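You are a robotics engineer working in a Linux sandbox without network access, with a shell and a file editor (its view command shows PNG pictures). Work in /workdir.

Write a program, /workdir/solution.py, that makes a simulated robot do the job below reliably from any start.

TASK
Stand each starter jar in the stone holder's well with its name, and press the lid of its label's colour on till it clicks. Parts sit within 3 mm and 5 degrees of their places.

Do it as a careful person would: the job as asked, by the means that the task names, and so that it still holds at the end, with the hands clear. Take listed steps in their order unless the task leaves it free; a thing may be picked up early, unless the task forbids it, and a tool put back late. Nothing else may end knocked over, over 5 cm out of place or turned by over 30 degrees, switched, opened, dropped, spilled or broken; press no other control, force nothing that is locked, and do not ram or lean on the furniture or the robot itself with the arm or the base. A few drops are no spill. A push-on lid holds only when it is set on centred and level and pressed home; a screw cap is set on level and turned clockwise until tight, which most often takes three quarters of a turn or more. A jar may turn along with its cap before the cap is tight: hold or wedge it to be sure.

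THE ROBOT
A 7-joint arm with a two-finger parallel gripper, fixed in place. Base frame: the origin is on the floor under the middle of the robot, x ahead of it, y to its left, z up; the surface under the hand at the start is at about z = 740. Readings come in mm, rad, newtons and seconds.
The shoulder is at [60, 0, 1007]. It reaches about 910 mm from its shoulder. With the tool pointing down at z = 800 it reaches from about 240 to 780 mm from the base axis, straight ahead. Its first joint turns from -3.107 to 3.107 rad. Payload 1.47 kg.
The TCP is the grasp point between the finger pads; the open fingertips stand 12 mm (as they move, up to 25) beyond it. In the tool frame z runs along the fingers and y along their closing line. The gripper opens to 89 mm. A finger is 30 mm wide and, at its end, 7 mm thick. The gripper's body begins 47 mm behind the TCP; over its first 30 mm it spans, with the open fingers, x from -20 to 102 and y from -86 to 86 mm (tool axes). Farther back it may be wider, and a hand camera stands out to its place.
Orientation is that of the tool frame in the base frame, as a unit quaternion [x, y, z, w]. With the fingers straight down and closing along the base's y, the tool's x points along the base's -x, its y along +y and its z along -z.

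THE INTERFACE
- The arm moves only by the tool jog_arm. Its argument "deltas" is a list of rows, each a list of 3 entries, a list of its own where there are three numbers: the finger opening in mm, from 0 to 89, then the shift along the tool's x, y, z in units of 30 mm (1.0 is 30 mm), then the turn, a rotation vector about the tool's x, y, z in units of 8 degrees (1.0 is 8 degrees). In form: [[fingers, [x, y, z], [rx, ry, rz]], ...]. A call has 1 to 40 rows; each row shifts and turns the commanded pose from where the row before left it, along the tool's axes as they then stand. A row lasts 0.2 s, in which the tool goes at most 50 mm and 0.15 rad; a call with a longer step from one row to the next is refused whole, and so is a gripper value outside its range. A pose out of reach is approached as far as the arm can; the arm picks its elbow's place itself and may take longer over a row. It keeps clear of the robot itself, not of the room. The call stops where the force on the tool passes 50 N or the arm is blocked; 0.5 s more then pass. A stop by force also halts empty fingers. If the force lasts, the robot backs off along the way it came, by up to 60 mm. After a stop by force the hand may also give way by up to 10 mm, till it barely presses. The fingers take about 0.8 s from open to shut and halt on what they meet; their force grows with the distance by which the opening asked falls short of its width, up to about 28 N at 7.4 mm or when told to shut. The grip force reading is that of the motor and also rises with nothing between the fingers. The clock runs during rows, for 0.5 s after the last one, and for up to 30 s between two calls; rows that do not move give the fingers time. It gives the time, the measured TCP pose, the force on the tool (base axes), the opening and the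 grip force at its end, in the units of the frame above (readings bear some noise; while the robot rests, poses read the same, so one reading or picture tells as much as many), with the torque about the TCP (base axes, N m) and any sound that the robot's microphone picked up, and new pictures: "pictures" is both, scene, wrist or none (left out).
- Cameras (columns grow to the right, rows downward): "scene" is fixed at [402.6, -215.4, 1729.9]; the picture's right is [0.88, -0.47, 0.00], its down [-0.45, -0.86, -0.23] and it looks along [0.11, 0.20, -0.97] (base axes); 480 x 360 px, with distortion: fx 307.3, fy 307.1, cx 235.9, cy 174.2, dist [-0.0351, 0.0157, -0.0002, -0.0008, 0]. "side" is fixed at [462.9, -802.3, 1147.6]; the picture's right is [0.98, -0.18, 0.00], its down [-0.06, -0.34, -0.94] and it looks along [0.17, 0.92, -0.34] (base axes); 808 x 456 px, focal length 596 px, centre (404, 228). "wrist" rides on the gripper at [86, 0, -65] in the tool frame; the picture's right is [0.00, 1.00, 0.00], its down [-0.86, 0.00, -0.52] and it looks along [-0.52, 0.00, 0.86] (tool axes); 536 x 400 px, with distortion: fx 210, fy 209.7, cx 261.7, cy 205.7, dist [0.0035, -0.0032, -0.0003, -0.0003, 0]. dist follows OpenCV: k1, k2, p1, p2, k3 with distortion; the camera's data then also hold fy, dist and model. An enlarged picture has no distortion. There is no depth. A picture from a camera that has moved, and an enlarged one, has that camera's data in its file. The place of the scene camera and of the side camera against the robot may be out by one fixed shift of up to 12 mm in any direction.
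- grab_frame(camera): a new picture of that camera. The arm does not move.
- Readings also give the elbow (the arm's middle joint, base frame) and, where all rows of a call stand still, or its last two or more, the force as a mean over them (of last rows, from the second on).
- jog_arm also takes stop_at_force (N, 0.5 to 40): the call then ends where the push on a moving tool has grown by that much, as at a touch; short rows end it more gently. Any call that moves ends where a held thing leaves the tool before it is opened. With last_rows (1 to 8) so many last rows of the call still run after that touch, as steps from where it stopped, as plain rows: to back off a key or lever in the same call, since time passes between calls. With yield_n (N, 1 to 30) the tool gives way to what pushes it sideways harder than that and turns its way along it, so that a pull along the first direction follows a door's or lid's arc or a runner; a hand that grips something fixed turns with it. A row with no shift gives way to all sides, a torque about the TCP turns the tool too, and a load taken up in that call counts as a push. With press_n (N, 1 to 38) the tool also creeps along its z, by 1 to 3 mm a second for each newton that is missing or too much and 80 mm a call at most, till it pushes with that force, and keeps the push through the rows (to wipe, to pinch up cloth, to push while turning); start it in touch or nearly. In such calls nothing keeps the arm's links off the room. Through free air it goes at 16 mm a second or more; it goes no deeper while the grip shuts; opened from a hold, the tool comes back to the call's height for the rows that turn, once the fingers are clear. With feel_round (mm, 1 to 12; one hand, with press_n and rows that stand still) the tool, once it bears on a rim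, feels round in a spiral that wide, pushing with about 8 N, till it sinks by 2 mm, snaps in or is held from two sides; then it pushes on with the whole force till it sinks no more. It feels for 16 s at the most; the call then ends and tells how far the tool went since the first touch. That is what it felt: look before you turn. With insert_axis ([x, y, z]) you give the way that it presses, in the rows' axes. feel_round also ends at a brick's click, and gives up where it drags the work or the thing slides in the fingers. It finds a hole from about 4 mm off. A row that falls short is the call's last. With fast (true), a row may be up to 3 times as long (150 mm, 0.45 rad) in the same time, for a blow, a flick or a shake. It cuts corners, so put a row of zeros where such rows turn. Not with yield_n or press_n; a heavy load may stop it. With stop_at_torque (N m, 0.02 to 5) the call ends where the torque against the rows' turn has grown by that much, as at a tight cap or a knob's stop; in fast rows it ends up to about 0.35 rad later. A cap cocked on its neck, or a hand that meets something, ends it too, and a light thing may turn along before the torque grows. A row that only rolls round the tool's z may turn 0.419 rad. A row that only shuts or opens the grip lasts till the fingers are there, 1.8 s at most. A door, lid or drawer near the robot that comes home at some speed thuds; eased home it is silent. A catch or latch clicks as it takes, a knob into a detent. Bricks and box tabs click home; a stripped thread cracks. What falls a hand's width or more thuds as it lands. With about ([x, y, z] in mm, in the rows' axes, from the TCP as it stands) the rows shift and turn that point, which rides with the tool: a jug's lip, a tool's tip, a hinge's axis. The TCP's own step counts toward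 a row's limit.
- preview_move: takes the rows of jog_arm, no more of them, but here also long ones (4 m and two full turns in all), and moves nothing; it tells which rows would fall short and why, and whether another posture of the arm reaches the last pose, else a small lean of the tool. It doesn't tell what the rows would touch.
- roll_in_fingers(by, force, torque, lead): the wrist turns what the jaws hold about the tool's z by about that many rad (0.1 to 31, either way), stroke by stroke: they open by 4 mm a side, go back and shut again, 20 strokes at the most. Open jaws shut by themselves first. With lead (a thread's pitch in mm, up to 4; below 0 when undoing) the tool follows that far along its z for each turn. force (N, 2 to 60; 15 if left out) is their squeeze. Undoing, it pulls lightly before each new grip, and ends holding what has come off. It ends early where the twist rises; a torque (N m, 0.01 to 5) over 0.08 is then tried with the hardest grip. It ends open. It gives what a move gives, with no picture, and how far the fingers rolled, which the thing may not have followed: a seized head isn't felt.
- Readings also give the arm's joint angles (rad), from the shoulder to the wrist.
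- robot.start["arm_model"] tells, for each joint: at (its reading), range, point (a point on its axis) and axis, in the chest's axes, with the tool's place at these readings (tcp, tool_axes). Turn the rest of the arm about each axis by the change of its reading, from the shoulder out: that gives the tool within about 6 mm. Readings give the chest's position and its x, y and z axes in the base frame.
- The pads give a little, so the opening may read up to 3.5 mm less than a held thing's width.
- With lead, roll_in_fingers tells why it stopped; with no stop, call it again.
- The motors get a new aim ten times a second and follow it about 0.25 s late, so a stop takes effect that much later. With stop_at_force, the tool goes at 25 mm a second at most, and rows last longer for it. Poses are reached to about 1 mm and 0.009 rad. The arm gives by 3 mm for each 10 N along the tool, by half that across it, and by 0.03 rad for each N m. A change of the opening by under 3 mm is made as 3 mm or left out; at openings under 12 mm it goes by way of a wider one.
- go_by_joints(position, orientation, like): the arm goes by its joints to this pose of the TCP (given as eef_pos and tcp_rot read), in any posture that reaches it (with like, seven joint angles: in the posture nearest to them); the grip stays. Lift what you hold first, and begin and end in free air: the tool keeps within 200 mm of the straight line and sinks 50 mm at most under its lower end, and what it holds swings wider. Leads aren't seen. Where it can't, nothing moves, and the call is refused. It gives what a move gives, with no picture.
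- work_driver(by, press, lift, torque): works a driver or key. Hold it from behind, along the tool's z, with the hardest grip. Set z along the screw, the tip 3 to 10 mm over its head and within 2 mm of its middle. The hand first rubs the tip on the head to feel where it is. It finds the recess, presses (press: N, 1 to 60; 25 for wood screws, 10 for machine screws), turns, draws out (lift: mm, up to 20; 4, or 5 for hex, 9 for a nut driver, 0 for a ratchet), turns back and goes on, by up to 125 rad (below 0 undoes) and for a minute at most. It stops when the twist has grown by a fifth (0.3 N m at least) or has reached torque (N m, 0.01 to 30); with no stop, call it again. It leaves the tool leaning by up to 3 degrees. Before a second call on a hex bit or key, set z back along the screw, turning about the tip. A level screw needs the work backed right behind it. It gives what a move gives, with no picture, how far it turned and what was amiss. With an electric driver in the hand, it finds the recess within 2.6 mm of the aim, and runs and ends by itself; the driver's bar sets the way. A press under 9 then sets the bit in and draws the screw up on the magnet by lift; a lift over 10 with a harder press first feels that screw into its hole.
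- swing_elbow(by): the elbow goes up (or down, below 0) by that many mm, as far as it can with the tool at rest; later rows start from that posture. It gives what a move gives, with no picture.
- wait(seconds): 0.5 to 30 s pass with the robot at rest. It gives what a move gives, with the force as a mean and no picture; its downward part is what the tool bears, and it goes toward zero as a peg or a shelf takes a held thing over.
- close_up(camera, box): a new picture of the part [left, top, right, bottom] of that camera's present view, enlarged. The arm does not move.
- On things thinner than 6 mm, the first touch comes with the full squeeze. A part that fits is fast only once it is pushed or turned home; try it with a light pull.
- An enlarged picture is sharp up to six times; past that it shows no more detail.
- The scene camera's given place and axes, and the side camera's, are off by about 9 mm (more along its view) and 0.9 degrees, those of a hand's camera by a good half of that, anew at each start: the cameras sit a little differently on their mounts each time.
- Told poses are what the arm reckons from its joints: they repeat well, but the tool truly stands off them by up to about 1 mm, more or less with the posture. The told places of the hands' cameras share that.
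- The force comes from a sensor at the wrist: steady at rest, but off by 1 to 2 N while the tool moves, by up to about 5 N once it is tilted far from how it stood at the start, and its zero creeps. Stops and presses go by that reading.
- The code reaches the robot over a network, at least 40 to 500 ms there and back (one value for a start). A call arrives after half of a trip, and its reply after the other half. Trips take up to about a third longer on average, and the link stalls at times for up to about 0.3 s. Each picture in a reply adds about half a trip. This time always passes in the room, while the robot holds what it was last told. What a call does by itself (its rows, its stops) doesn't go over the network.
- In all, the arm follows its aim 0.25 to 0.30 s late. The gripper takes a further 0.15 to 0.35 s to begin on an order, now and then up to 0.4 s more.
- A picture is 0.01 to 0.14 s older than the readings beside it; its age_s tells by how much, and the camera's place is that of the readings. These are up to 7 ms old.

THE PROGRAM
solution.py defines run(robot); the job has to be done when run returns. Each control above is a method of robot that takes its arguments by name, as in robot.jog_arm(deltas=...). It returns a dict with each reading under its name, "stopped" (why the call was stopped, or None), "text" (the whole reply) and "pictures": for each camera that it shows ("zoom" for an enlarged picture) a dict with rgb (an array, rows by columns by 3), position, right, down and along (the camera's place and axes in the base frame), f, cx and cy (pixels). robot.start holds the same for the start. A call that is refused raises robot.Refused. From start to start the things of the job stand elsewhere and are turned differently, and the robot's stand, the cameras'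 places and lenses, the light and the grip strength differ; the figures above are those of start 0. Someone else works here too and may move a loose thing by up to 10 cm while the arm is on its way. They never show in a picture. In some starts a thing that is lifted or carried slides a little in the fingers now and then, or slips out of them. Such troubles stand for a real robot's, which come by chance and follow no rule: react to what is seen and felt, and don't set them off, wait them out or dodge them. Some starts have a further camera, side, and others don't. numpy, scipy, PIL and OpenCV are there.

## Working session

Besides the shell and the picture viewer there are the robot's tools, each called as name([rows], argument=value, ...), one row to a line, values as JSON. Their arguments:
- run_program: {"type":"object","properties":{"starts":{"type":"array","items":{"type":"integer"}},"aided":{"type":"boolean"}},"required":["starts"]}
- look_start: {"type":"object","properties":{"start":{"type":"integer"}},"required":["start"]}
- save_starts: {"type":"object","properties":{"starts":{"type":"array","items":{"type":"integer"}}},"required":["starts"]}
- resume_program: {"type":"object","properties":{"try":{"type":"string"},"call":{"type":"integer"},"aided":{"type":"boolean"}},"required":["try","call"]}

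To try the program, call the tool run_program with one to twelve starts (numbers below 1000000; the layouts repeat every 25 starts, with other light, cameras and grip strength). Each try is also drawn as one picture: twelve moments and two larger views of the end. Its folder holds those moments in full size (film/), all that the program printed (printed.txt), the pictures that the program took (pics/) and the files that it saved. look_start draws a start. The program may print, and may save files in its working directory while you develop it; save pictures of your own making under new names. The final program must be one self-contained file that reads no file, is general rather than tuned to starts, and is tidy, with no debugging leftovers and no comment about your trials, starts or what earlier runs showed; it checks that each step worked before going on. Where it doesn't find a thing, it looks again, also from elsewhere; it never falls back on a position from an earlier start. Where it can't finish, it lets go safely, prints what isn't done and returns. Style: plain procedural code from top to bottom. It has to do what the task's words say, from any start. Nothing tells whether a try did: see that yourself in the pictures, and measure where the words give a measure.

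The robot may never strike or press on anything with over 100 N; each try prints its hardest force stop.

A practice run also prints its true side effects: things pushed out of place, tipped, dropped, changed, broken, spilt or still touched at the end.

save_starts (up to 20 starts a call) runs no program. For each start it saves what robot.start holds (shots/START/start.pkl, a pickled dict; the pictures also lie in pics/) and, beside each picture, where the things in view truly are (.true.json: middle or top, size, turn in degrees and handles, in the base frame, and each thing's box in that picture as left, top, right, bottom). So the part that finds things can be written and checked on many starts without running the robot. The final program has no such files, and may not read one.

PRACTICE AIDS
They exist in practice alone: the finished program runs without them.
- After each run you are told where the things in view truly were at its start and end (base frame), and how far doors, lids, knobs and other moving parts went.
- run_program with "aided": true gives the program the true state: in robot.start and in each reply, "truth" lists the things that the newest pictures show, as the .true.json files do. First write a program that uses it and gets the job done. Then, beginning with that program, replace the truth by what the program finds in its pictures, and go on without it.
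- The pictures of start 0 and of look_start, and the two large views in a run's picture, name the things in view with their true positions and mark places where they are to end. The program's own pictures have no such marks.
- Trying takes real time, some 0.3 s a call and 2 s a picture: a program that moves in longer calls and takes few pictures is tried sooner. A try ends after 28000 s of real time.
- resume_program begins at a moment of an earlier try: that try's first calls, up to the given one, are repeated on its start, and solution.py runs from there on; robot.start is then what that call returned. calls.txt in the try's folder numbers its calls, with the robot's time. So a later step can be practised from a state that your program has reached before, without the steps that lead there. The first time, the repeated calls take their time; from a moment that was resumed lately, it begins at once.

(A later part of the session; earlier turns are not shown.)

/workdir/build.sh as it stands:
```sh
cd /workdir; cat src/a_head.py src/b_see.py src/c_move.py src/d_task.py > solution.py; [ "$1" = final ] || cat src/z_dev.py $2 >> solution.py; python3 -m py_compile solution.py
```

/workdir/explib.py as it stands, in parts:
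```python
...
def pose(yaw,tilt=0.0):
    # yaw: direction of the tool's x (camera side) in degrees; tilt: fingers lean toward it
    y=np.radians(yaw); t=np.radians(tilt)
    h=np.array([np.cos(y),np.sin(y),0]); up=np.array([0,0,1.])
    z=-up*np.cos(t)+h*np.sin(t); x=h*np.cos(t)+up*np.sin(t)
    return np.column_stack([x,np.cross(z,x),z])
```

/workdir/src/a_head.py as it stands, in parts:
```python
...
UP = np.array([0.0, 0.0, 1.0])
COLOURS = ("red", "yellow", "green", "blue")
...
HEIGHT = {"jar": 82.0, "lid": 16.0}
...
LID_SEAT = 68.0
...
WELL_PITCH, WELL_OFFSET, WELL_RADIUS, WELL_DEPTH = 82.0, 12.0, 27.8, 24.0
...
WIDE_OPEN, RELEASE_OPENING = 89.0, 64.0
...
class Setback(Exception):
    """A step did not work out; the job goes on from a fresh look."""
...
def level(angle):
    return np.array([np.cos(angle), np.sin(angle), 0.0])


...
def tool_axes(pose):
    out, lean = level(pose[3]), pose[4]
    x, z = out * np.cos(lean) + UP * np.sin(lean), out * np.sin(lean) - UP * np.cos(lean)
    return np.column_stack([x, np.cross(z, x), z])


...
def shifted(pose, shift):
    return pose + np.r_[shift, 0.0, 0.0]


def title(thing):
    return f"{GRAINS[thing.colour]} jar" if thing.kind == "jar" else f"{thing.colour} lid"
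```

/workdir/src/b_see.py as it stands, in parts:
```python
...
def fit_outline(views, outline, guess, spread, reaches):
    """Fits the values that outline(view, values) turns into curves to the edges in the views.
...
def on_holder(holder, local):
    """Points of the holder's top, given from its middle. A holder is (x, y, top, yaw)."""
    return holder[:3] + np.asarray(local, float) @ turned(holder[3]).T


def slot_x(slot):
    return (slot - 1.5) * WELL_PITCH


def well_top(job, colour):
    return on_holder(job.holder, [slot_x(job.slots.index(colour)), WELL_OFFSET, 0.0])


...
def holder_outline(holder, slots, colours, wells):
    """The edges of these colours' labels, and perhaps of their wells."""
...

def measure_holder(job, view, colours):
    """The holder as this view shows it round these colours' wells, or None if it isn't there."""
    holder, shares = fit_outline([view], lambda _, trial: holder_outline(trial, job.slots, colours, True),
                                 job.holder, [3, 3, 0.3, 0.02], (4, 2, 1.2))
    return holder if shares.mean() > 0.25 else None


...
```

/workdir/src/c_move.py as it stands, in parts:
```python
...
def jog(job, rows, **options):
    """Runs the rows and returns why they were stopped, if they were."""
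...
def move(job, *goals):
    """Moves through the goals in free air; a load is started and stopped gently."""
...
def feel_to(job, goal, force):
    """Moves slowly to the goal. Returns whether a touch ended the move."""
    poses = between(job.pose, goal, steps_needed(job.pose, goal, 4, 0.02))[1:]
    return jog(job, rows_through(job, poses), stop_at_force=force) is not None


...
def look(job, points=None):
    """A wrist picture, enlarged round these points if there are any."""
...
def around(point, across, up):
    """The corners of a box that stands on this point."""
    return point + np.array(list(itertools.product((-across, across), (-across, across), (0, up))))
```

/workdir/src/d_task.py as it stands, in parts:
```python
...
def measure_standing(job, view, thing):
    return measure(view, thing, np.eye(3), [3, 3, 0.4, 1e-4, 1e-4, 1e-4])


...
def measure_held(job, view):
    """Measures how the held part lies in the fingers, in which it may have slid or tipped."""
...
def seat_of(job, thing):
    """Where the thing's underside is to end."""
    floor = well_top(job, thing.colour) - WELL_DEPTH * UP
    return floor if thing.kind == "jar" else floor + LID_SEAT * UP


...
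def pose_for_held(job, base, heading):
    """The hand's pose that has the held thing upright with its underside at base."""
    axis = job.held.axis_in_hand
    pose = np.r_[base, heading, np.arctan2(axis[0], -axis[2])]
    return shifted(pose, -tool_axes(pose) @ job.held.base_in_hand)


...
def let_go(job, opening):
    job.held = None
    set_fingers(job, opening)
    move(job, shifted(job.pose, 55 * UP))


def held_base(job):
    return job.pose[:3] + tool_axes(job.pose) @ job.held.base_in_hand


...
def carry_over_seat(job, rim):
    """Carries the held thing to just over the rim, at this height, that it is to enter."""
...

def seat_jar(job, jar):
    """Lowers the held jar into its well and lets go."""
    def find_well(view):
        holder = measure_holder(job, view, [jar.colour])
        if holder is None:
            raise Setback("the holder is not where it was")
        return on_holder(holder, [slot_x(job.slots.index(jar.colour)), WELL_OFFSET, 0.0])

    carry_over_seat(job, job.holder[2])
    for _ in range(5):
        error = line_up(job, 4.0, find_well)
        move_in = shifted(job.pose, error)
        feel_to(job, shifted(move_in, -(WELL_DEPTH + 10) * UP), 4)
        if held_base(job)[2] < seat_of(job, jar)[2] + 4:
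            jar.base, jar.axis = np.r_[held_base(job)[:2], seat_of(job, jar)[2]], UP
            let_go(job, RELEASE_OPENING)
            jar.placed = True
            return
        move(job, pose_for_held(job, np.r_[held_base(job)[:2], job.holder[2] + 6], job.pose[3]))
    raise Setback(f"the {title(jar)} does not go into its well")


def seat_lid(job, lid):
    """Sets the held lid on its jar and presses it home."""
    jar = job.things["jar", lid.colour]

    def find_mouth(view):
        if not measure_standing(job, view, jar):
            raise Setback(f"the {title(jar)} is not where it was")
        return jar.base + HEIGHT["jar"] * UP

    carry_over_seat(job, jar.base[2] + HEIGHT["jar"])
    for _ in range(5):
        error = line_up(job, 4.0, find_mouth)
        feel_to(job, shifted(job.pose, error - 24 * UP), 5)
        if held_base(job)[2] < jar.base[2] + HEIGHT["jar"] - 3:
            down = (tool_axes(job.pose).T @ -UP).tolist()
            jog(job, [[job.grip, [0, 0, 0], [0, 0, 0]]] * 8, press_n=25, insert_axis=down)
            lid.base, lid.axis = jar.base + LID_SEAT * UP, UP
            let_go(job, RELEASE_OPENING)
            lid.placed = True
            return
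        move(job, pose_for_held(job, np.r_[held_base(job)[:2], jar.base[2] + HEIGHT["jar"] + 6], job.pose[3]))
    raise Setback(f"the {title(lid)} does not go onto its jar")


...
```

View /workdir/pics/a.png

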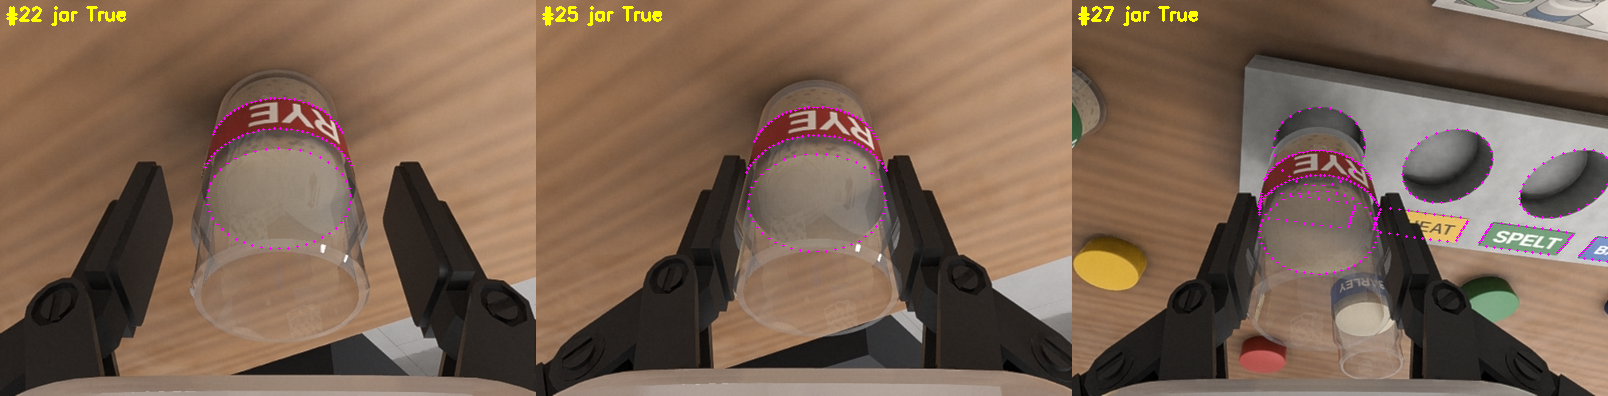

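```bash
cd /workdir; cat > ed.py <<'E'
def sub(f,a,b):
    p='/workdir/src/'+f; s=open(p).read()
    assert s.count(a)==1,(f,s.count(a),a[:60])
    open(p,'w').write(s.replace(a,b))
def func(f,name,new):
    import re
    p='/workdir/src/'+f; s=open(p).read()
    m=re.search(r'^def '+name+r'\(.*?(?=^\S|\Z)',s[:],re.S|re.M)
    i=s.index('def '+name+'('); rest=re.search(r'\n\n\n(?=\S)|\Z',s[i:])
    j=i+rest.start()
    tail=s[j:]
    if not new.strip(): tail=tail.lstrip('\n')
    open(p,'w').write(s[:i]+new.strip('\n')+(tail if tail or not new.strip() else '\n'))
E
python3 - <<'E'
from ed import *
func('b_see.py','measure_holder','''
def measure_holder(job, view):
    """The holder as this view shows it, or None if it isn't where it was."""
    holder, shares = fit_outline([view], lambda _, trial: holder_outline(trial, job.slots, COLOURS, True),
                                 job.holder, [2, 2, 0.3, 0.006], (4, 2, 1.2))
    sides, wells = shares.reshape(4, 5)[:, :4], shares.reshape(4, 5)[:, 4]
    return holder if sides.sum() / 4 + wells.sum() > 0.8 else None
''')
func('d_task.py','line_up','''
def look_at_seat(job):
    """A picture of the held thing over its well, from which its pose in the fingers is measured."""
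    thing = job.held
    view = look(job, np.vstack([around(held_base(job), 38, HEIGHT[thing.kind]),
                                around(well_top(job, thing.colour), 75, 0)]))
    if not measure_held(job, view):
        raise Setback(f"the {title(thing)} can't be made out in the fingers")
    return view


def line_up(job, target):
    """Brings the held thing upright with its underside at the target. Returns the miss that is left."""
    thing = job.held
    for step in range(6):
        error = target - thing.base
        pitch = np.arcsin(thing.axis @ level(job.pose[3]))
        if step == 5 or np.linalg.norm(error[:2]) < 0.6 and abs(error[2]) < 2 and abs(pitch) < np.radians(1.2):
            return error * [1, 1, 0]
        if abs(pitch) < np.radians(0.8):
            move(job, shifted(job.pose, error))
        else:
            move(job, pose_for_held(job, held_base(job) + error, job.pose[3]))
        look_at_seat(job)
''')
func('d_task.py','seat_jar','''
def seat_jar(job, jar):
    """Lowers the held jar into its well and lets go."""
    carry_over_seat(job, job.holder[2])
    for _ in range(5):
        holder = measure_holder(job, look_at_seat(job))
        if holder is None:
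            raise Setback("the holder is not where it was")
        error = line_up(job, on_holder(holder, [slot_x(job.slots.index(jar.colour)), WELL_OFFSET, 4.0]))
        feel_to(job, shifted(job.pose, error - (WELL_DEPTH + 10) * UP), 4)
        if held_base(job)[2] < seat_of(job, jar)[2] + 4:
            jar.base, jar.axis = np.r_[held_base(job)[:2], seat_of(job, jar)[2]], UP
            let_go(job, RELEASE_OPENING)
            jar.placed = True
            return
        move(job, pose_for_held(job, well_top(job, jar.colour) + 18 * UP, job.pose[3]))
    raise Setback(f"the {title(jar)} does not go into its well")
''')
func('d_task.py','seat_lid','''
def seat_lid(job, lid):
    """Sets the held lid on its jar and presses it home."""
    jar = job.things["jar", lid.colour]
    carry_over_seat(job, jar.base[2] + HEIGHT["jar"])
    for _ in range(5):
        if not measure_standing(job, look_at_seat(job), jar):
            raise Setback(f"the {title(jar)} is not where it was")
        mouth = jar.base + HEIGHT["jar"] * UP
        error = line_up(job, mouth + 4 * UP)
        feel_to(job, shifted(job.pose, error - 24 * UP), 5)
        if held_base(job)[2] < mouth[2] - 3:
            down = (tool_axes(job.pose).T @ -UP).tolist()
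            jog(job, [[job.grip, [0, 0, 0], [0, 0, 0]]] * 8, press_n=25, insert_axis=down)
            lid.base, lid.axis = jar.base + LID_SEAT * UP, UP
            let_go(job, RELEASE_OPENING)
            lid.placed = True
            return
        move(job, pose_for_held(job, mouth + 18 * UP, job.pose[3]))
    raise Setback(f"the {title(lid)} does not go onto its jar")
''')
sub('d_task.py','for _ in range(5):\n                if not','for _ in range(3):\n                if not')
E
sh build.sh dev
```

```text
(no output)
```

run_program(starts=[0], aided=true)

```text
start 0: the program ran to its end; ended at 448 s after 285 calls; force stops 0; side effects: none; picture: runs/008_start0/film.png
truly, at the start (base frame, mm): jar holder middle [701.0, 61.0, 756.0], turned -84.0 degrees; rye starter jar middle [411.0, -241.0, 781.0], turned -78.0 degrees; wheat starter jar middle [622.0, -337.0, 781.0], turned 107.0 degrees; spelt starter jar middle [672.0, 353.0, 781.0], turned -53.0 degrees; barley starter jar middle [566.0, 106.0, 781.0], turned -128.0 degrees; red lid middle [393.0, 164.0, 748.0], turned 79.0 degrees; yellow lid middle [515.0, 329.0, 748.0], turned 114.0 degrees; green lid middle [563.0, -32.0, 748.0], turned 12.0 degrees; blue lid middle [596.0, -192.0, 748.0], turned -12.0 degrees
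truly, at the end (base frame, mm): jar holder middle [701.0, 61.0, 756.0], turned -84.0 degrees; rye starter jar middle [698.0, 184.0, 793.0], turned -26.0 degrees; wheat starter jar middle [709.0, 103.0, 793.0], turned 97.0 degrees; spelt starter jar middle [474.0, 30.0, 781.0], turned -81.0 degrees; barley starter jar middle [727.0, -61.0, 793.0], turned -145.0 degrees; red lid middle [698.0, 184.0, 830.0], turned 121.0 degrees; yellow lid middle [709.0, 103.0, 830.0], turned 27.0 degrees; green lid middle [474.0, 30.0, 818.0], turned -35.0 degrees; blue lid middle [727.0, -61.0, 830.0], turned 4.0 degrees
Trying again: the spelt jar does not go into its well.
Trying again: the spelt jar does not go into its well.
Trying again: the spelt jar does not go into its well.
```

```bash
cd /workdir && wc -l src/*.py && cat src/a_head.py && cat src/c_move.py
```

```text
   87 src/a_head.py
  361 src/b_see.py
  185 src/c_move.py
  366 src/d_task.py
   58 src/z_dev.py
 1057 total
"""Stand each starter jar in its well of the stone holder and press its lid on.

Everything is found with the wrist camera, whose mount is calibrated on the holder's labels.
Lengths are in mm and angles in rad. A hand pose is (x, y, z, heading, lean): heading is the
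direction in which the camera stands out, lean tips the fingers toward that side.
"""
import itertools
from types import SimpleNamespace

import cv2
import numpy as np
from scipy.ndimage import map_coordinates
from scipy.spatial.transform import Rotation

UP = np.array([0.0, 0.0, 1.0])
COLOURS = ("red", "yellow", "green", "blue")
GRAINS = {"red": "rye", "yellow": "wheat", "green": "spelt", "blue": "barley"}

# The parts. Heights count from a part's underside.
RADIUS = {"jar": 27.2, "lid": 27.5}
HEIGHT = {"jar": 82.0, "lid": 16.0}
BAND_LOW, BAND_HIGH = 26.8, 44.8
DOUGH_RADIUS, DOUGH_HEIGHT = 24.2, 52.5
LID_SEAT = 68.0
HOLDER_SIZE = np.array([340.0, 110.0, 32.0])
WELL_PITCH, WELL_OFFSET, WELL_RADIUS, WELL_DEPTH = 82.0, 12.0, 27.8, 24.0
LABEL_OFFSET, LABEL_HALF, LABEL_RISE = -37.0, np.array([31.9, 11.9]), 0.9
LEAFLET_WIDTH, LEAFLET_DEPTH, LEAFLET_HEIGHT, LEAFLET_LEAN = 420.0, 195.0, 265.0, np.radians(30)

# The robot.
SHOULDER = np.array([60.0, 0.0, 1007.0])
ARM_LENGTH, WRIST_BACK, WRIST_ASIDE = 648.8, 247.0, 76.0
CAMERA_PLACE = np.array([86.3, 0.0, -64.1])
CAMERA_AXES = np.array([[0.0, -0.8558, -0.5173], [1.0, 0.0, 0.0], [0.0, -0.5173, 0.8558]])
WIDE_OPEN, RELEASE_OPENING = 89.0, 64.0
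JAR_GRASP_HEIGHT = 60.0
GOOD_LIKENESS = {"jar": 0.3, "lid": 0.62}


class Setback(Exception):
    """A step did not work out; the job goes on from a fresh look."""


def unit(vectors):
    return vectors / np.maximum(np.linalg.norm(vectors, axis=-1, keepdims=True), 1e-9)


def level(angle):
    return np.array([np.cos(angle), np.sin(angle), 0.0])


def turned(angle):
    return np.column_stack([level(angle), level(angle + np.pi / 2), UP])


def wrapped(angle):
    return (angle + np.pi) % (2 * np.pi) - np.pi


def bearing(point):
    return np.arctan2(point[1] - SHOULDER[1], point[0] - SHOULDER[0])


def slant(axis):
    return np.arccos(np.clip(axis[2], -1.0, 1.0))


def tool_axes(pose):
    out, lean = level(pose[3]), pose[4]
    x, z = out * np.cos(lean) + UP * np.sin(lean), out * np.sin(lean) - UP * np.cos(lean)
    return np.column_stack([x, np.cross(z, x), z])


def pose_of(position, axes):
    heading = np.arctan2(axes[0, 1], -axes[1, 1])
    heading = bearing(position) + wrapped(heading - bearing(position))
    return np.array([*position, heading, np.arctan2(axes[2, 0], -axes[2, 2])])


def shifted(pose, shift):
    return pose + np.r_[shift, 0.0, 0.0]


def title(thing):
    return f"{GRAINS[thing.colour]} jar" if thing.kind == "jar" else f"{thing.colour} lid"


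# ---------------------------------------------------------------- room for the hand

def tip_length(opening):
    """How far the fingertips stand beyond the TCP; they swing forward as they close."""
    return np.sqrt(55.0 ** 2 - (opening / 2 - 9.0) ** 2) - 29.9


def box_points(xs, ys, zs):
    lines = [np.linspace(low, high, 2 + int(abs(high - low) // 16)) for low, high in (xs, ys, zs)]
    return np.stack(np.meshgrid(*lines), -1).reshape(-1, 3)


def hand_points(opening):
    """Points that fill the hand, in the tool frame: fingers, knuckles, body, camera, wrist."""
    tip, half = tip_length(opening), opening / 2
    finger = np.vstack([box_points((-15, 15), (half, half + 7), (tip - 12, tip)),
                        box_points((-15, 15), (half, half + 14), (tip - 35, tip - 14)),
                        box_points((-14, 14), (half, half + 20), (tip - 50, tip - 38)),
                        box_points((-8, 8), (half + 15, half + 46), (tip - 95, tip - 68))])
    return np.vstack([finger, finger * [1, -1, 1], box_points((-22, 28), (-53, 53), (-80, -47)),
                      box_points((-38, 38), (-50, 50), (-200, -95)), box_points((-60, -35), (-20, 20), (-125, -75)),
                      box_points((72, 108), (-16, 16), (-100, -52)), box_points((-48, 48), (-48, 48), (-300, -215))])


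def beyond(*excesses):
    """The distance from a solid, given how far points lie outside of each of its bounds."""
    excesses = np.array(excesses)
    return np.linalg.norm(np.maximum(excesses, 0), axis=0) + np.minimum(excesses.max(0), 0)


def clearance(job, points, apart_from=()):
    """The least distance of these points from the holder, the leaflet and the jars and lids."""
    local = (points - job.holder[:3]) @ turned(job.holder[3])
    gaps = [beyond(np.abs(local[:, 0]) - HOLDER_SIZE[0] / 2, np.abs(local[:, 1]) - HOLDER_SIZE[1] / 2, local[:, 2])]
    if job.leaflet is not None:
        back, across, up = ((points - np.r_[job.leaflet[:2], job.table]) @ turned(job.leaflet[2])).T
        face = np.maximum(up * np.sin(LEAFLET_LEAN) - back * np.cos(LEAFLET_LEAN), up - LEAFLET_HEIGHT)
        gaps.append(beyond(face, np.abs(across) - LEAFLET_WIDTH / 2, back - LEAFLET_DEPTH) - 5)
    for thing in job.things.values():
        if thing.base is not None and thing is not job.held and not any(thing is other for other in apart_from):
            offsets = points - thing.base - thing.axis * HEIGHT[thing.kind] / 2
            along = offsets @ thing.axis
            aside = np.linalg.norm(offsets - along[:, None] * thing.axis, axis=1)
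            gaps.append(beyond(aside - RADIUS[thing.kind], np.abs(along) - HEIGHT[thing.kind] / 2))
    return min(gap.min() for gap in gaps)


def room(job, pose, local, apart_from=()):
    """The clearance of the tool's points at a pose; all but the fingers keep off the table too."""
    points = pose[:3] + local @ tool_axes(pose).T
    return min(clearance(job, points, apart_from), points[local[:, 2] < -45, 2].min() - job.table)


def reach_left(pose):
    """How far the arm is from being stretched, folded up or at the end of its roll."""
    axis = tool_axes(pose)[:, 2]
    to_wrist = pose[:3] - WRIST_BACK * axis - SHOULDER
    span = np.hypot(to_wrist @ axis, np.linalg.norm(np.cross(to_wrist, axis)) - WRIST_ASIDE)
    roll = np.radians(140) - abs(pose[3] - bearing(pose))
    return min(ARM_LENGTH - span, span - 230, np.linalg.norm(to_wrist[:2]) - 200, 200 * roll)


def between(start, end, count):
    return start + np.linspace(0, 1, count + 1)[:, None] * (end - start)


def steps_needed(start, end, shift, turn):
    change = end - start
    return int(np.ceil(max(np.linalg.norm(change[:3]) / shift, np.linalg.norm(change[3:]) / turn, 1e-6)))


def load_points(job):
    """Points round the underside and the top of the held thing, in the tool frame."""
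    side = np.array([0.0, 1.0, 0.0])
    front = unit(np.cross(side, job.held.axis_in_hand))
    ring = np.array([np.cos(a) * front + np.sin(a) * side for a in np.radians(np.arange(0, 360, 30))])
    ring = np.vstack([ring * RADIUS[job.held.kind], np.zeros(3)]) + job.held.base_in_hand
    return np.vstack([ring, ring + job.held.axis_in_hand * HEIGHT[job.held.kind]])


def find_route(job, goal):
    """The lowest way up, across and down to the goal that keeps clear of everything."""
    start = job.pose
    local = hand_points(job.reading["opening"])
    if job.held is not None:
        local = np.vstack([local, load_points(job)])
    aside = np.cross(unit((goal - start)[:3] * [1, 1, 0]), UP)
    inward = -level(bearing((start + goal) / 2))
    for margin in (14.0, 8.0):
        for height in np.arange(min(start[2], goal[2]), 1150, 12.0):
            first, last = (np.r_[pose[:2], max(pose[2], height), pose[3:]] for pose in (start, goal))
            for swerve in (0 * UP, 70 * aside, -70 * aside, 130 * inward):
                route = [first, shifted((first + last) / 2, swerve), last]
                poses = np.vstack([between(a, b, steps_needed(a, b, 15, 0.12)) for a, b in zip(route, route[1:])])
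                if all(reach_left(pose) > 0 and room(job, pose, local) > margin for pose in poses):
                    return route + [goal]
    raise Setback("there is no clear way for the hand")


# ---------------------------------------------------------------- moving and looking

def take_reading(job, reading):
    job.reading = reading
    job.pose = pose_of(np.array(reading["eef_pos"], float), Rotation.from_quat(reading["tcp_rot"]).as_matrix())
    return reading


def rows_through(job, poses):
    """The rows of jog_arm that lead from the present pose through these."""
    position, axes = job.pose[:3], Rotation.from_quat(job.reading["tcp_rot"]).as_matrix()
    rows = []
    for pose in poses:
        turn = np.degrees(Rotation.from_matrix(axes.T @ tool_axes(pose)).as_rotvec())
        rows.append([job.grip, (axes.T @ (pose[:3] - position) / 30).tolist(), (turn / 8).tolist()])
        position, axes = pose[:3], tool_axes(pose)
    return rows


def jog(job, rows, **options):
    """Runs the rows and returns why they were stopped, if they were."""
    for start in range(0, len(rows), 40):
        reading = take_reading(job, job.robot.jog_arm(deltas=rows[start:start + 40], **options))
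        if job.held is not None and not is_holding(job):
            job.held.base, job.held = None, None
            raise Setback("the part slipped out of the fingers")
        if reading["stopped"]:
            return reading["stopped"]
    return None


def is_holding(job):
    return job.reading["opening"] > 42 and "left the" not in str(job.reading["stopped"])


def move(job, *goals):
    """Moves through the goals in free air; a load is started and stopped gently."""
    poses, start = [], job.pose
    for goal in goals:
        count = steps_needed(start, goal, *((42, 0.12) if job.held is None else (24, 0.09)))
        shares = np.linspace(0, 1, count + 1)[1:]
        if count > 1:
            shares = np.r_[0.35, np.arange(1, count), count - 0.35, count] / count
        if count > 1 or np.abs((goal - start) * [1, 1, 1, 100, 100]).max() > 0.5 or goal is goals[-1]:
            poses += list(start + shares[:, None] * (goal - start))
        start = goal
    stopped = jog(job, rows_through(job, poses))
    if stopped:
        raise Setback(f"the hand was stopped on its way ({stopped})")


def travel(job, goal):
    move(job, *find_route(job, goal))


def feel_to(job, goal, force):
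    """Moves slowly to the goal. Returns whether a touch ended the move."""
    poses = between(job.pose, goal, steps_needed(job.pose, goal, 4, 0.02))[1:]
    return jog(job, rows_through(job, poses), stop_at_force=force) is not None


def set_fingers(job, opening):
    job.grip = float(opening)
    jog(job, [[job.grip, [0, 0, 0], [0, 0, 0]]] * 2)


def look(job, points=None):
    """A wrist picture, enlarged round these points if there are any."""
    if points is None:
        return make_view(job.robot.grab_frame(camera="wrist")["pictures"]["wrist"], job.mount)
    camera = SimpleNamespace(picture=job.lens, told_axes=tool_axes(job.pose) @ CAMERA_AXES,
                             told_origin=job.pose[:3] + tool_axes(job.pose) @ CAMERA_PLACE)
    set_mount(camera, job.mount)
    size = np.array(job.lens["rgb"].shape[1::-1])
    pixels = project(camera, points)
    low = np.clip(pixels.min(0) - 8, 0, size - 100)
    high = np.clip(pixels.max(0) + 8, low + 100, size)
    reply = job.robot.close_up(camera="wrist", box=[int(edge) for edge in (*low, *high)])
    return make_view(reply["pictures"]["zoom"], job.mount)


def around(point, across, up):
    """The corners of a box that stands on this point."""
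    return point + np.array(list(itertools.product((-across, across), (-across, across), (0, up))))
```

```bash
cd /workdir && cat src/d_task.py
```

```text
# ---------------------------------------------------------------- finding things

def survey_pose(job, azimuth, radius, height, lean):
    place = SHOULDER + radius * level(np.radians(azimuth))
    return np.array([place[0], place[1], job.table + height, np.radians(azimuth), np.radians(lean)])


def survey_views(job, attempt):
    """Pictures of the whole table; later attempts look from other places and more closely."""
    swing = (0, 9, -9)[attempt % 3]
    stations = ((-30, 480, 320, 40), (0, 480, 320, 40), (30, 480, 320, 40), (25, 400, 290, 10), (-25, 400, 290, 10))
    width, height = job.lens["rgb"].shape[1::-1]
    views = []
    for azimuth, *rest in stations:
        goal = survey_pose(job, np.clip(azimuth + swing, -39, 32), *rest)
        move(job, np.r_[job.pose[:2], max(job.pose[2], job.table + 200), job.pose[3:]], goal)
        views.append(look(job))
        for left, top in itertools.product((0, 0.45), (0, 0.3)) if attempt else ():
            box = [int(left * width), int(top * height), int((left + 0.55) * width), int((top + 0.55) * height)]
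            views.append(make_view(job.robot.close_up(camera="wrist", box=box)["pictures"]["zoom"], job.mount))
    return views


def survey(job):
    """Finds the holder, the leaflet and every part that is not yet in its place."""
    for attempt in range(3):
        views = survey_views(job, job.surveys + attempt if job.surveys else attempt)
        holder, slots = spot_holder(views, job.table + HOLDER_SIZE[2])
        if holder is not None:
            job.holder, job.slots = holder, slots
            if not job.calibrated:
                calibrate(job, views)
        if job.holder is None:
            continue
        job.table_views = views
        if job.leaflet is None:
            job.leaflet = spot_leaflet(job, views)
        loose = [thing for thing in job.things.values() if not thing.placed]
        for thing in loose:
            score, base = spot_upright(job, views, thing)
            if score > GOOD_LIKENESS[thing.kind]:
                thing.base, thing.axis = base, UP
            elif attempt == 0:
                thing.base = None
        if job.leaflet is not None and all(thing.base is not None for thing in loose):
            break
    job.surveys += 1
    if job.holder is None:
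        raise Setback("the holder is not to be seen")


def calibrate_camera(job):
    """Looks at the holder from three sides to learn how the camera sits on the hand."""
    views, local = list(job.table_views), hand_points(WIDE_OPEN)
    for turn, lean, distance in ((-1.5, 0.0, 290), (0.0, 0.45, 240), (1.5, 0.0, 290)):
        pose = np.r_[0, 0, 0, bearing(job.holder) + turn, lean]
        pose[:3] = job.holder[:3] - tool_axes(pose) @ (CAMERA_PLACE + distance * CAMERA_AXES[:, 2])
        while reach_left(pose) < 15 or room(job, pose, local) < 30:
            toward = SHOULDER + 480 * level(bearing(job.holder)) - pose[:3]
            if np.linalg.norm(toward) < 15:
                break
            pose = shifted(pose, 15 * unit(toward))
        travel(job, pose)
        views.append(look(job, holder_corners(job.holder)))
    if calibrate(job, views) < 0.2:
        raise Setback("the pictures of the holder do not agree")
    job.calibrated = True
    for thing in job.things.values():
        if thing.base is not None:
            thing.base[2] = ground(job, thing.base)


def measure_standing(job, view, thing):
    return measure(view, thing, np.eye(3), [3, 3, 0.4, 1e-4, 1e-4, 1e-4])


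def locate(job, thing):
    """Finds the thing from the present pose, where it was or near there. Returns whether it did."""
    for points in (around(thing.base, 50, HEIGHT[thing.kind]), around(thing.base, 140, HEIGHT[thing.kind])):
        view = look(job, points)
        score, base = spot_upright(job, [view], thing)
        if score > GOOD_LIKENESS[thing.kind]:
            thing.base, thing.axis = base, UP
            if measure_standing(job, view, thing):
                thing.dough_doubt = 0.3
                return True
    return False


def measure_held(job, view):
    """Measures how the held part lies in the fingers, in which it may have slid or tipped."""
    thing = job.held
    thing.base, thing.axis = view.tcp + view.tool @ thing.base_in_hand, view.tool @ thing.axis_in_hand
    spread = [3, 2, 3, 0.004, 0.06, 1e-4]
    if not measure(view, thing, view.tool, spread) or thing.fit.mean() < 0.7:
        steps = np.array(list(itertools.product(np.arange(-18, 19, 2.0), np.arange(-14, 27, 2.0),
                                                np.radians(np.arange(-30, 31, 5.0)))))
        turns = Rotation.from_rotvec(steps[:, 2:] * view.tool[:, 1])
        bases = view.tcp + turns.apply(thing.base - view.tcp) + steps[:, :2] @ view.tool[:, ::2].T
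        axes = turns.apply(thing.axis)
        scores = likeness(view, view.masks[thing.colour], thing.kind, bases, axes)
        best = np.argmax(scores - 0.004 * np.linalg.norm(steps * [1, 1, 50], axis=1))
        thing.base, thing.axis = bases[best], axes[best]
        if not measure(view, thing, view.tool, spread):
            return False
    thing.base_in_hand, thing.axis_in_hand = (thing.base - view.tcp) @ view.tool, thing.axis @ view.tool
    return True


# ---------------------------------------------------------------- choosing poses

def grasp_pose(thing, base, heading, lean):
    """The hand's pose that holds the thing, standing at base, between the finger pads."""
    pose = np.r_[base + JAR_GRASP_HEIGHT * UP, heading, lean]
    if thing.kind == "lid":
        tip = tip_length(2 * RADIUS["lid"])
        nip = np.array([-13 * min(1.0, lean / np.radians(40)), 0.0, tip])
        pose[:2] -= (tool_axes(pose) @ nip)[:2]
        pose[2] = base[2] + 2.5 + tip * np.cos(lean) + 15 * np.sin(lean)
    return pose


def best_grasp(job, thing, base, lean, opening, rise, apart_from=()):
    """The roomiest pose of this lean for holding the thing at base, and its worth in mm."""
    local = hand_points(opening)
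    best = (-np.inf, None)
    for turn in np.radians(np.arange(-120, 121, 10)):
        pose = grasp_pose(thing, base, bearing(base) + turn, lean)
        reach = min(reach_left(pose), reach_left(shifted(pose, rise * UP)))
        if reach > 4:
            gap = room(job, pose, local, (thing, *apart_from))
            worth = min(gap, 6 + (gap - 6) / 2, 14) + min(reach, 14) / 4 - 3.5 - abs(turn)
            best = max(best, (worth, pose), key=lambda option: option[0])
    return best


def seat_of(job, thing):
    """Where the thing's underside is to end."""
    floor = well_top(job, thing.colour) - WELL_DEPTH * UP
    return floor if thing.kind == "jar" else floor + LID_SEAT * UP


def best_seating(job, thing, lean):
    return best_grasp(job, thing, seat_of(job, thing), lean, RELEASE_OPENING, 50, [job.things["jar", thing.colour]])


def choose_grasp(job, thing):
    """A grasp from which the thing can go straight to its seat, else one to fetch it nearer with."""
    for direct, leans in ((True, (0, 5, 10, 15, 20)), (False, (0, 10, 20, 25, 30, 35, 40, 45, 50, 55))):
        options = []
        for lean in np.radians(leans):
            seating = best_seating(job, thing, lean)[0] if direct else np.inf
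            for opening in (78.0, 66.0):
                worth, pose = best_grasp(job, thing, thing.base, lean, opening, 110)
                if min(worth, seating) > 1:
                    options.append((worth + min(seating, 14) - 14 * lean + opening / 4, pose, opening, direct))
        if options:
            return max(options, key=lambda option: option[0])[1:]
    raise Setback(f"there is no room to take the {title(thing)}")


def free_spot(job, thing, lean):
    """The pose for setting the held thing on a bare part of the table, within easy reach."""
    ring = np.array([60 * level(angle) for angle in np.radians(np.arange(0, 360, 30))])
    spots = [np.r_[(SHOULDER + radius * level(azimuth))[:2], job.table]
             for radius in range(380, 661, 35) for azimuth in np.radians(np.arange(-50, 36, 3))]
    for spot in sorted(spots, key=lambda place: np.linalg.norm(place - thing.base)):
        bare = sum(sample(view, view.masks["wood"], spot + ring) for view in job.table_views)
        if bare.min() > 0 and clearance(job, spot[None] + 8 * UP) > 75:
            worth, pose = best_grasp(job, thing, spot, lean, 78.0, 110)
            if worth > 9 and best_grasp(job, thing, spot, 0.0, 78.0, 110)[0] > 9:
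                return spot, pose[3]
    raise Setback("there is no free spot on the table")


def pose_for_held(job, base, heading):
    """The hand's pose that has the held thing upright with its underside at base."""
    axis = job.held.axis_in_hand
    pose = np.r_[base, heading, np.arctan2(axis[0], -axis[2])]
    return shifted(pose, -tool_axes(pose) @ job.held.base_in_hand)


# ---------------------------------------------------------------- taking and setting down

def look_pose(job, thing, grasp):
    """A pose over the grasp from which the camera sees the thing's side as well as its top."""
    back = 110 if thing.kind == "jar" and grasp[4] > np.radians(22) else 0
    pose = shifted(grasp, (75 if thing.kind == "jar" else 60) * UP - back * level(grasp[3]))
    local = hand_points(WIDE_OPEN)
    while room(job, pose, local) < 16 and pose[2] < grasp[2] + 160:
        pose = shifted(pose, 10 * UP)
    return pose


def pick_up(job, thing):
    """Takes the thing and lifts it a little. Returns whether it can go straight to its seat."""
    for _ in range(4):
        grasp, opening, direct = choose_grasp(job, thing)
        expected = thing.base.copy()
        job.grip = opening
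        travel(job, look_pose(job, thing, grasp))
        if not locate(job, thing):
            thing.base = None
            raise Setback(f"the {title(thing)} is not where it was")
        if np.linalg.norm(thing.base - expected) > 8:
            continue
        grasp = grasp_pose(thing, thing.base, *grasp[3:])
        above = shifted(grasp, (50 if thing.kind == "jar" else 24) * UP)
        move(job, np.r_[grasp[:2], job.pose[2], grasp[3:]], above)
        expected = thing.base.copy()
        ready = not feel_to(job, grasp, 5)
        view = look(job, around(thing.base, 36, HEIGHT[thing.kind]))
        if ready and measure_standing(job, view, thing) and np.linalg.norm(thing.base - expected) < 4:
            break
        move(job, shifted(job.pose, 60 * UP))
    else:
        raise Setback(f"the hand did not get round the {title(thing)}")

    set_fingers(job, 0)
    if abs(job.reading["opening"] - 2 * RADIUS[thing.kind]) > 4:
        let_go(job, opening)
        raise Setback(f"the fingers did not close on the {title(thing)}")
    job.held = thing
    thing.base_in_hand = (thing.base - view.tcp) @ view.tool * [1, 0, 1]
    thing.axis_in_hand = thing.axis @ view.tool
    move(job, shifted(job.pose, 12 * UP))
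    measure_held(job, look(job, around(thing.base + 12 * UP, 40, HEIGHT[thing.kind])))
    return direct


def let_go(job, opening):
    job.held = None
    set_fingers(job, opening)
    move(job, shifted(job.pose, 55 * UP))


def held_base(job):
    return job.pose[:3] + tool_axes(job.pose) @ job.held.base_in_hand


def set_down(job):
    """Stands the held thing on a free spot of the table."""
    thing = job.held
    spot, heading = free_spot(job, thing, pose_for_held(job, thing.base, 0.0)[4])
    travel(job, pose_for_held(job, spot + 18 * UP, heading))
    if job.pose[4] < np.radians(22) or thing.kind == "lid":
        measure_held(job, look(job, around(held_base(job), 45, HEIGHT[thing.kind])))
        move(job, pose_for_held(job, spot + 12 * UP, heading))
    feel_to(job, shifted(job.pose, -30 * UP), 3)
    thing.base, thing.axis = np.r_[held_base(job)[:2], job.table], UP
    let_go(job, 78)


def look_at_seat(job):
    """A picture of the held thing over its well, from which its pose in the fingers is measured."""
    thing = job.held
    view = look(job, np.vstack([around(held_base(job), 38, HEIGHT[thing.kind]),
                                around(well_top(job, thing.colour), 75, 0)]))
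    if not measure_held(job, view):
        raise Setback(f"the {title(thing)} can't be made out in the fingers")
    return view


def line_up(job, target):
    """Brings the held thing upright with its underside at the target. Returns the miss that is left."""
    thing = job.held
    for step in range(6):
        error = target - thing.base
        pitch = np.arcsin(thing.axis @ level(job.pose[3]))
        if step == 5 or np.linalg.norm(error[:2]) < 0.6 and abs(error[2]) < 2 and abs(pitch) < np.radians(1.2):
            return error * [1, 1, 0]
        if abs(pitch) < np.radians(0.8):
            move(job, shifted(job.pose, error))
        else:
            move(job, pose_for_held(job, held_base(job) + error, job.pose[3]))
        look_at_seat(job)


def carry_over_seat(job, rim):
    """Carries the held thing to just over the rim, at this height, that it is to enter."""
    thing = job.held
    seat = seat_of(job, thing)
    lean = pose_for_held(job, seat, 0.0)[4]
    worth, pose = best_seating(job, thing, lean)
    if worth < 0 or not -0.2 < lean < 0.42:
        raise Setback(f"the {title(thing)} can't reach its seat as it is held")
    travel(job, pose_for_held(job, np.r_[seat[:2], rim + 18], pose[3]))


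def seat_jar(job, jar):
    """Lowers the held jar into its well and lets go."""
    carry_over_seat(job, job.holder[2])
    for _ in range(5):
        holder = measure_holder(job, look_at_seat(job))
        if holder is None:
            raise Setback("the holder is not where it was")
        error = line_up(job, on_holder(holder, [slot_x(job.slots.index(jar.colour)), WELL_OFFSET, 4.0]))
        feel_to(job, shifted(job.pose, error - (WELL_DEPTH + 10) * UP), 4)
        if held_base(job)[2] < seat_of(job, jar)[2] + 4:
            jar.base, jar.axis = np.r_[held_base(job)[:2], seat_of(job, jar)[2]], UP
            let_go(job, RELEASE_OPENING)
            jar.placed = True
            return
        move(job, pose_for_held(job, well_top(job, jar.colour) + 18 * UP, job.pose[3]))
    raise Setback(f"the {title(jar)} does not go into its well")


def seat_lid(job, lid):
    """Sets the held lid on its jar and presses it home."""
    jar = job.things["jar", lid.colour]
    carry_over_seat(job, jar.base[2] + HEIGHT["jar"])
    for _ in range(5):
        if not measure_standing(job, look_at_seat(job), jar):
            raise Setback(f"the {title(jar)} is not where it was")
        mouth = jar.base + HEIGHT["jar"] * UP
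        error = line_up(job, mouth + 4 * UP)
        feel_to(job, shifted(job.pose, error - 24 * UP), 5)
        if held_base(job)[2] < mouth[2] - 3:
            down = (tool_axes(job.pose).T @ -UP).tolist()
            jog(job, [[job.grip, [0, 0, 0], [0, 0, 0]]] * 8, press_n=25, insert_axis=down)
            lid.base, lid.axis = jar.base + LID_SEAT * UP, UP
            let_go(job, RELEASE_OPENING)
            lid.placed = True
            return
        move(job, pose_for_held(job, mouth + 18 * UP, job.pose[3]))
    raise Setback(f"the {title(lid)} does not go onto its jar")


# ---------------------------------------------------------------- the job

def fit_part(job, thing):
    if thing.base is None:
        survey(job)
    if thing.base is None:
        raise Setback(f"the {title(thing)} is not to be seen")
    if pick_up(job, thing):
        (seat_jar if thing.kind == "jar" else seat_lid)(job, thing)
    else:
        set_down(job)


def run(robot):
    job = SimpleNamespace(robot=robot, lens=robot.start["pictures"]["wrist"], mount=np.zeros(6), calibrated=False,
                          grip=WIDE_OPEN, held=None, table=740.0, holder=None, slots=None, leaflet=None, surveys=0)
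    job.things = {(kind, colour): SimpleNamespace(kind=kind, colour=colour, base=None, axis=UP, placed=False,
                                                  dough=DOUGH_HEIGHT, dough_doubt=4.0)
                  for kind in ("lid", "jar") for colour in COLOURS}
    take_reading(job, robot.start)
    first = survey_pose(job, -30, 480, 320, 40)
    take_reading(job, robot.go_by_joints(position=first[:3].tolist(), like=[first[3], -0.4, 0, 2.4, 0, 0.5, 0],
                                         orientation=Rotation.from_matrix(tool_axes(first)).as_quat().tolist()))
    survey(job)
    calibrate_camera(job)
    for kind in ("jar", "lid"):
        for colour in job.slots:
            thing = job.things[kind, colour]
            for _ in range(3):
                if not thing.placed:
                    try:
                        fit_part(job, thing)
                    except Setback as trouble:
                        print(f"Trying again: {trouble}.")
                        if job.held is not None:
                            set_down(job)
                        job.grip = WIDE_OPEN
    move(job, np.r_[job.pose[:2], job.table + 200, job.pose[3:]], survey_pose(job, 0, 420, 300, 10))
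```

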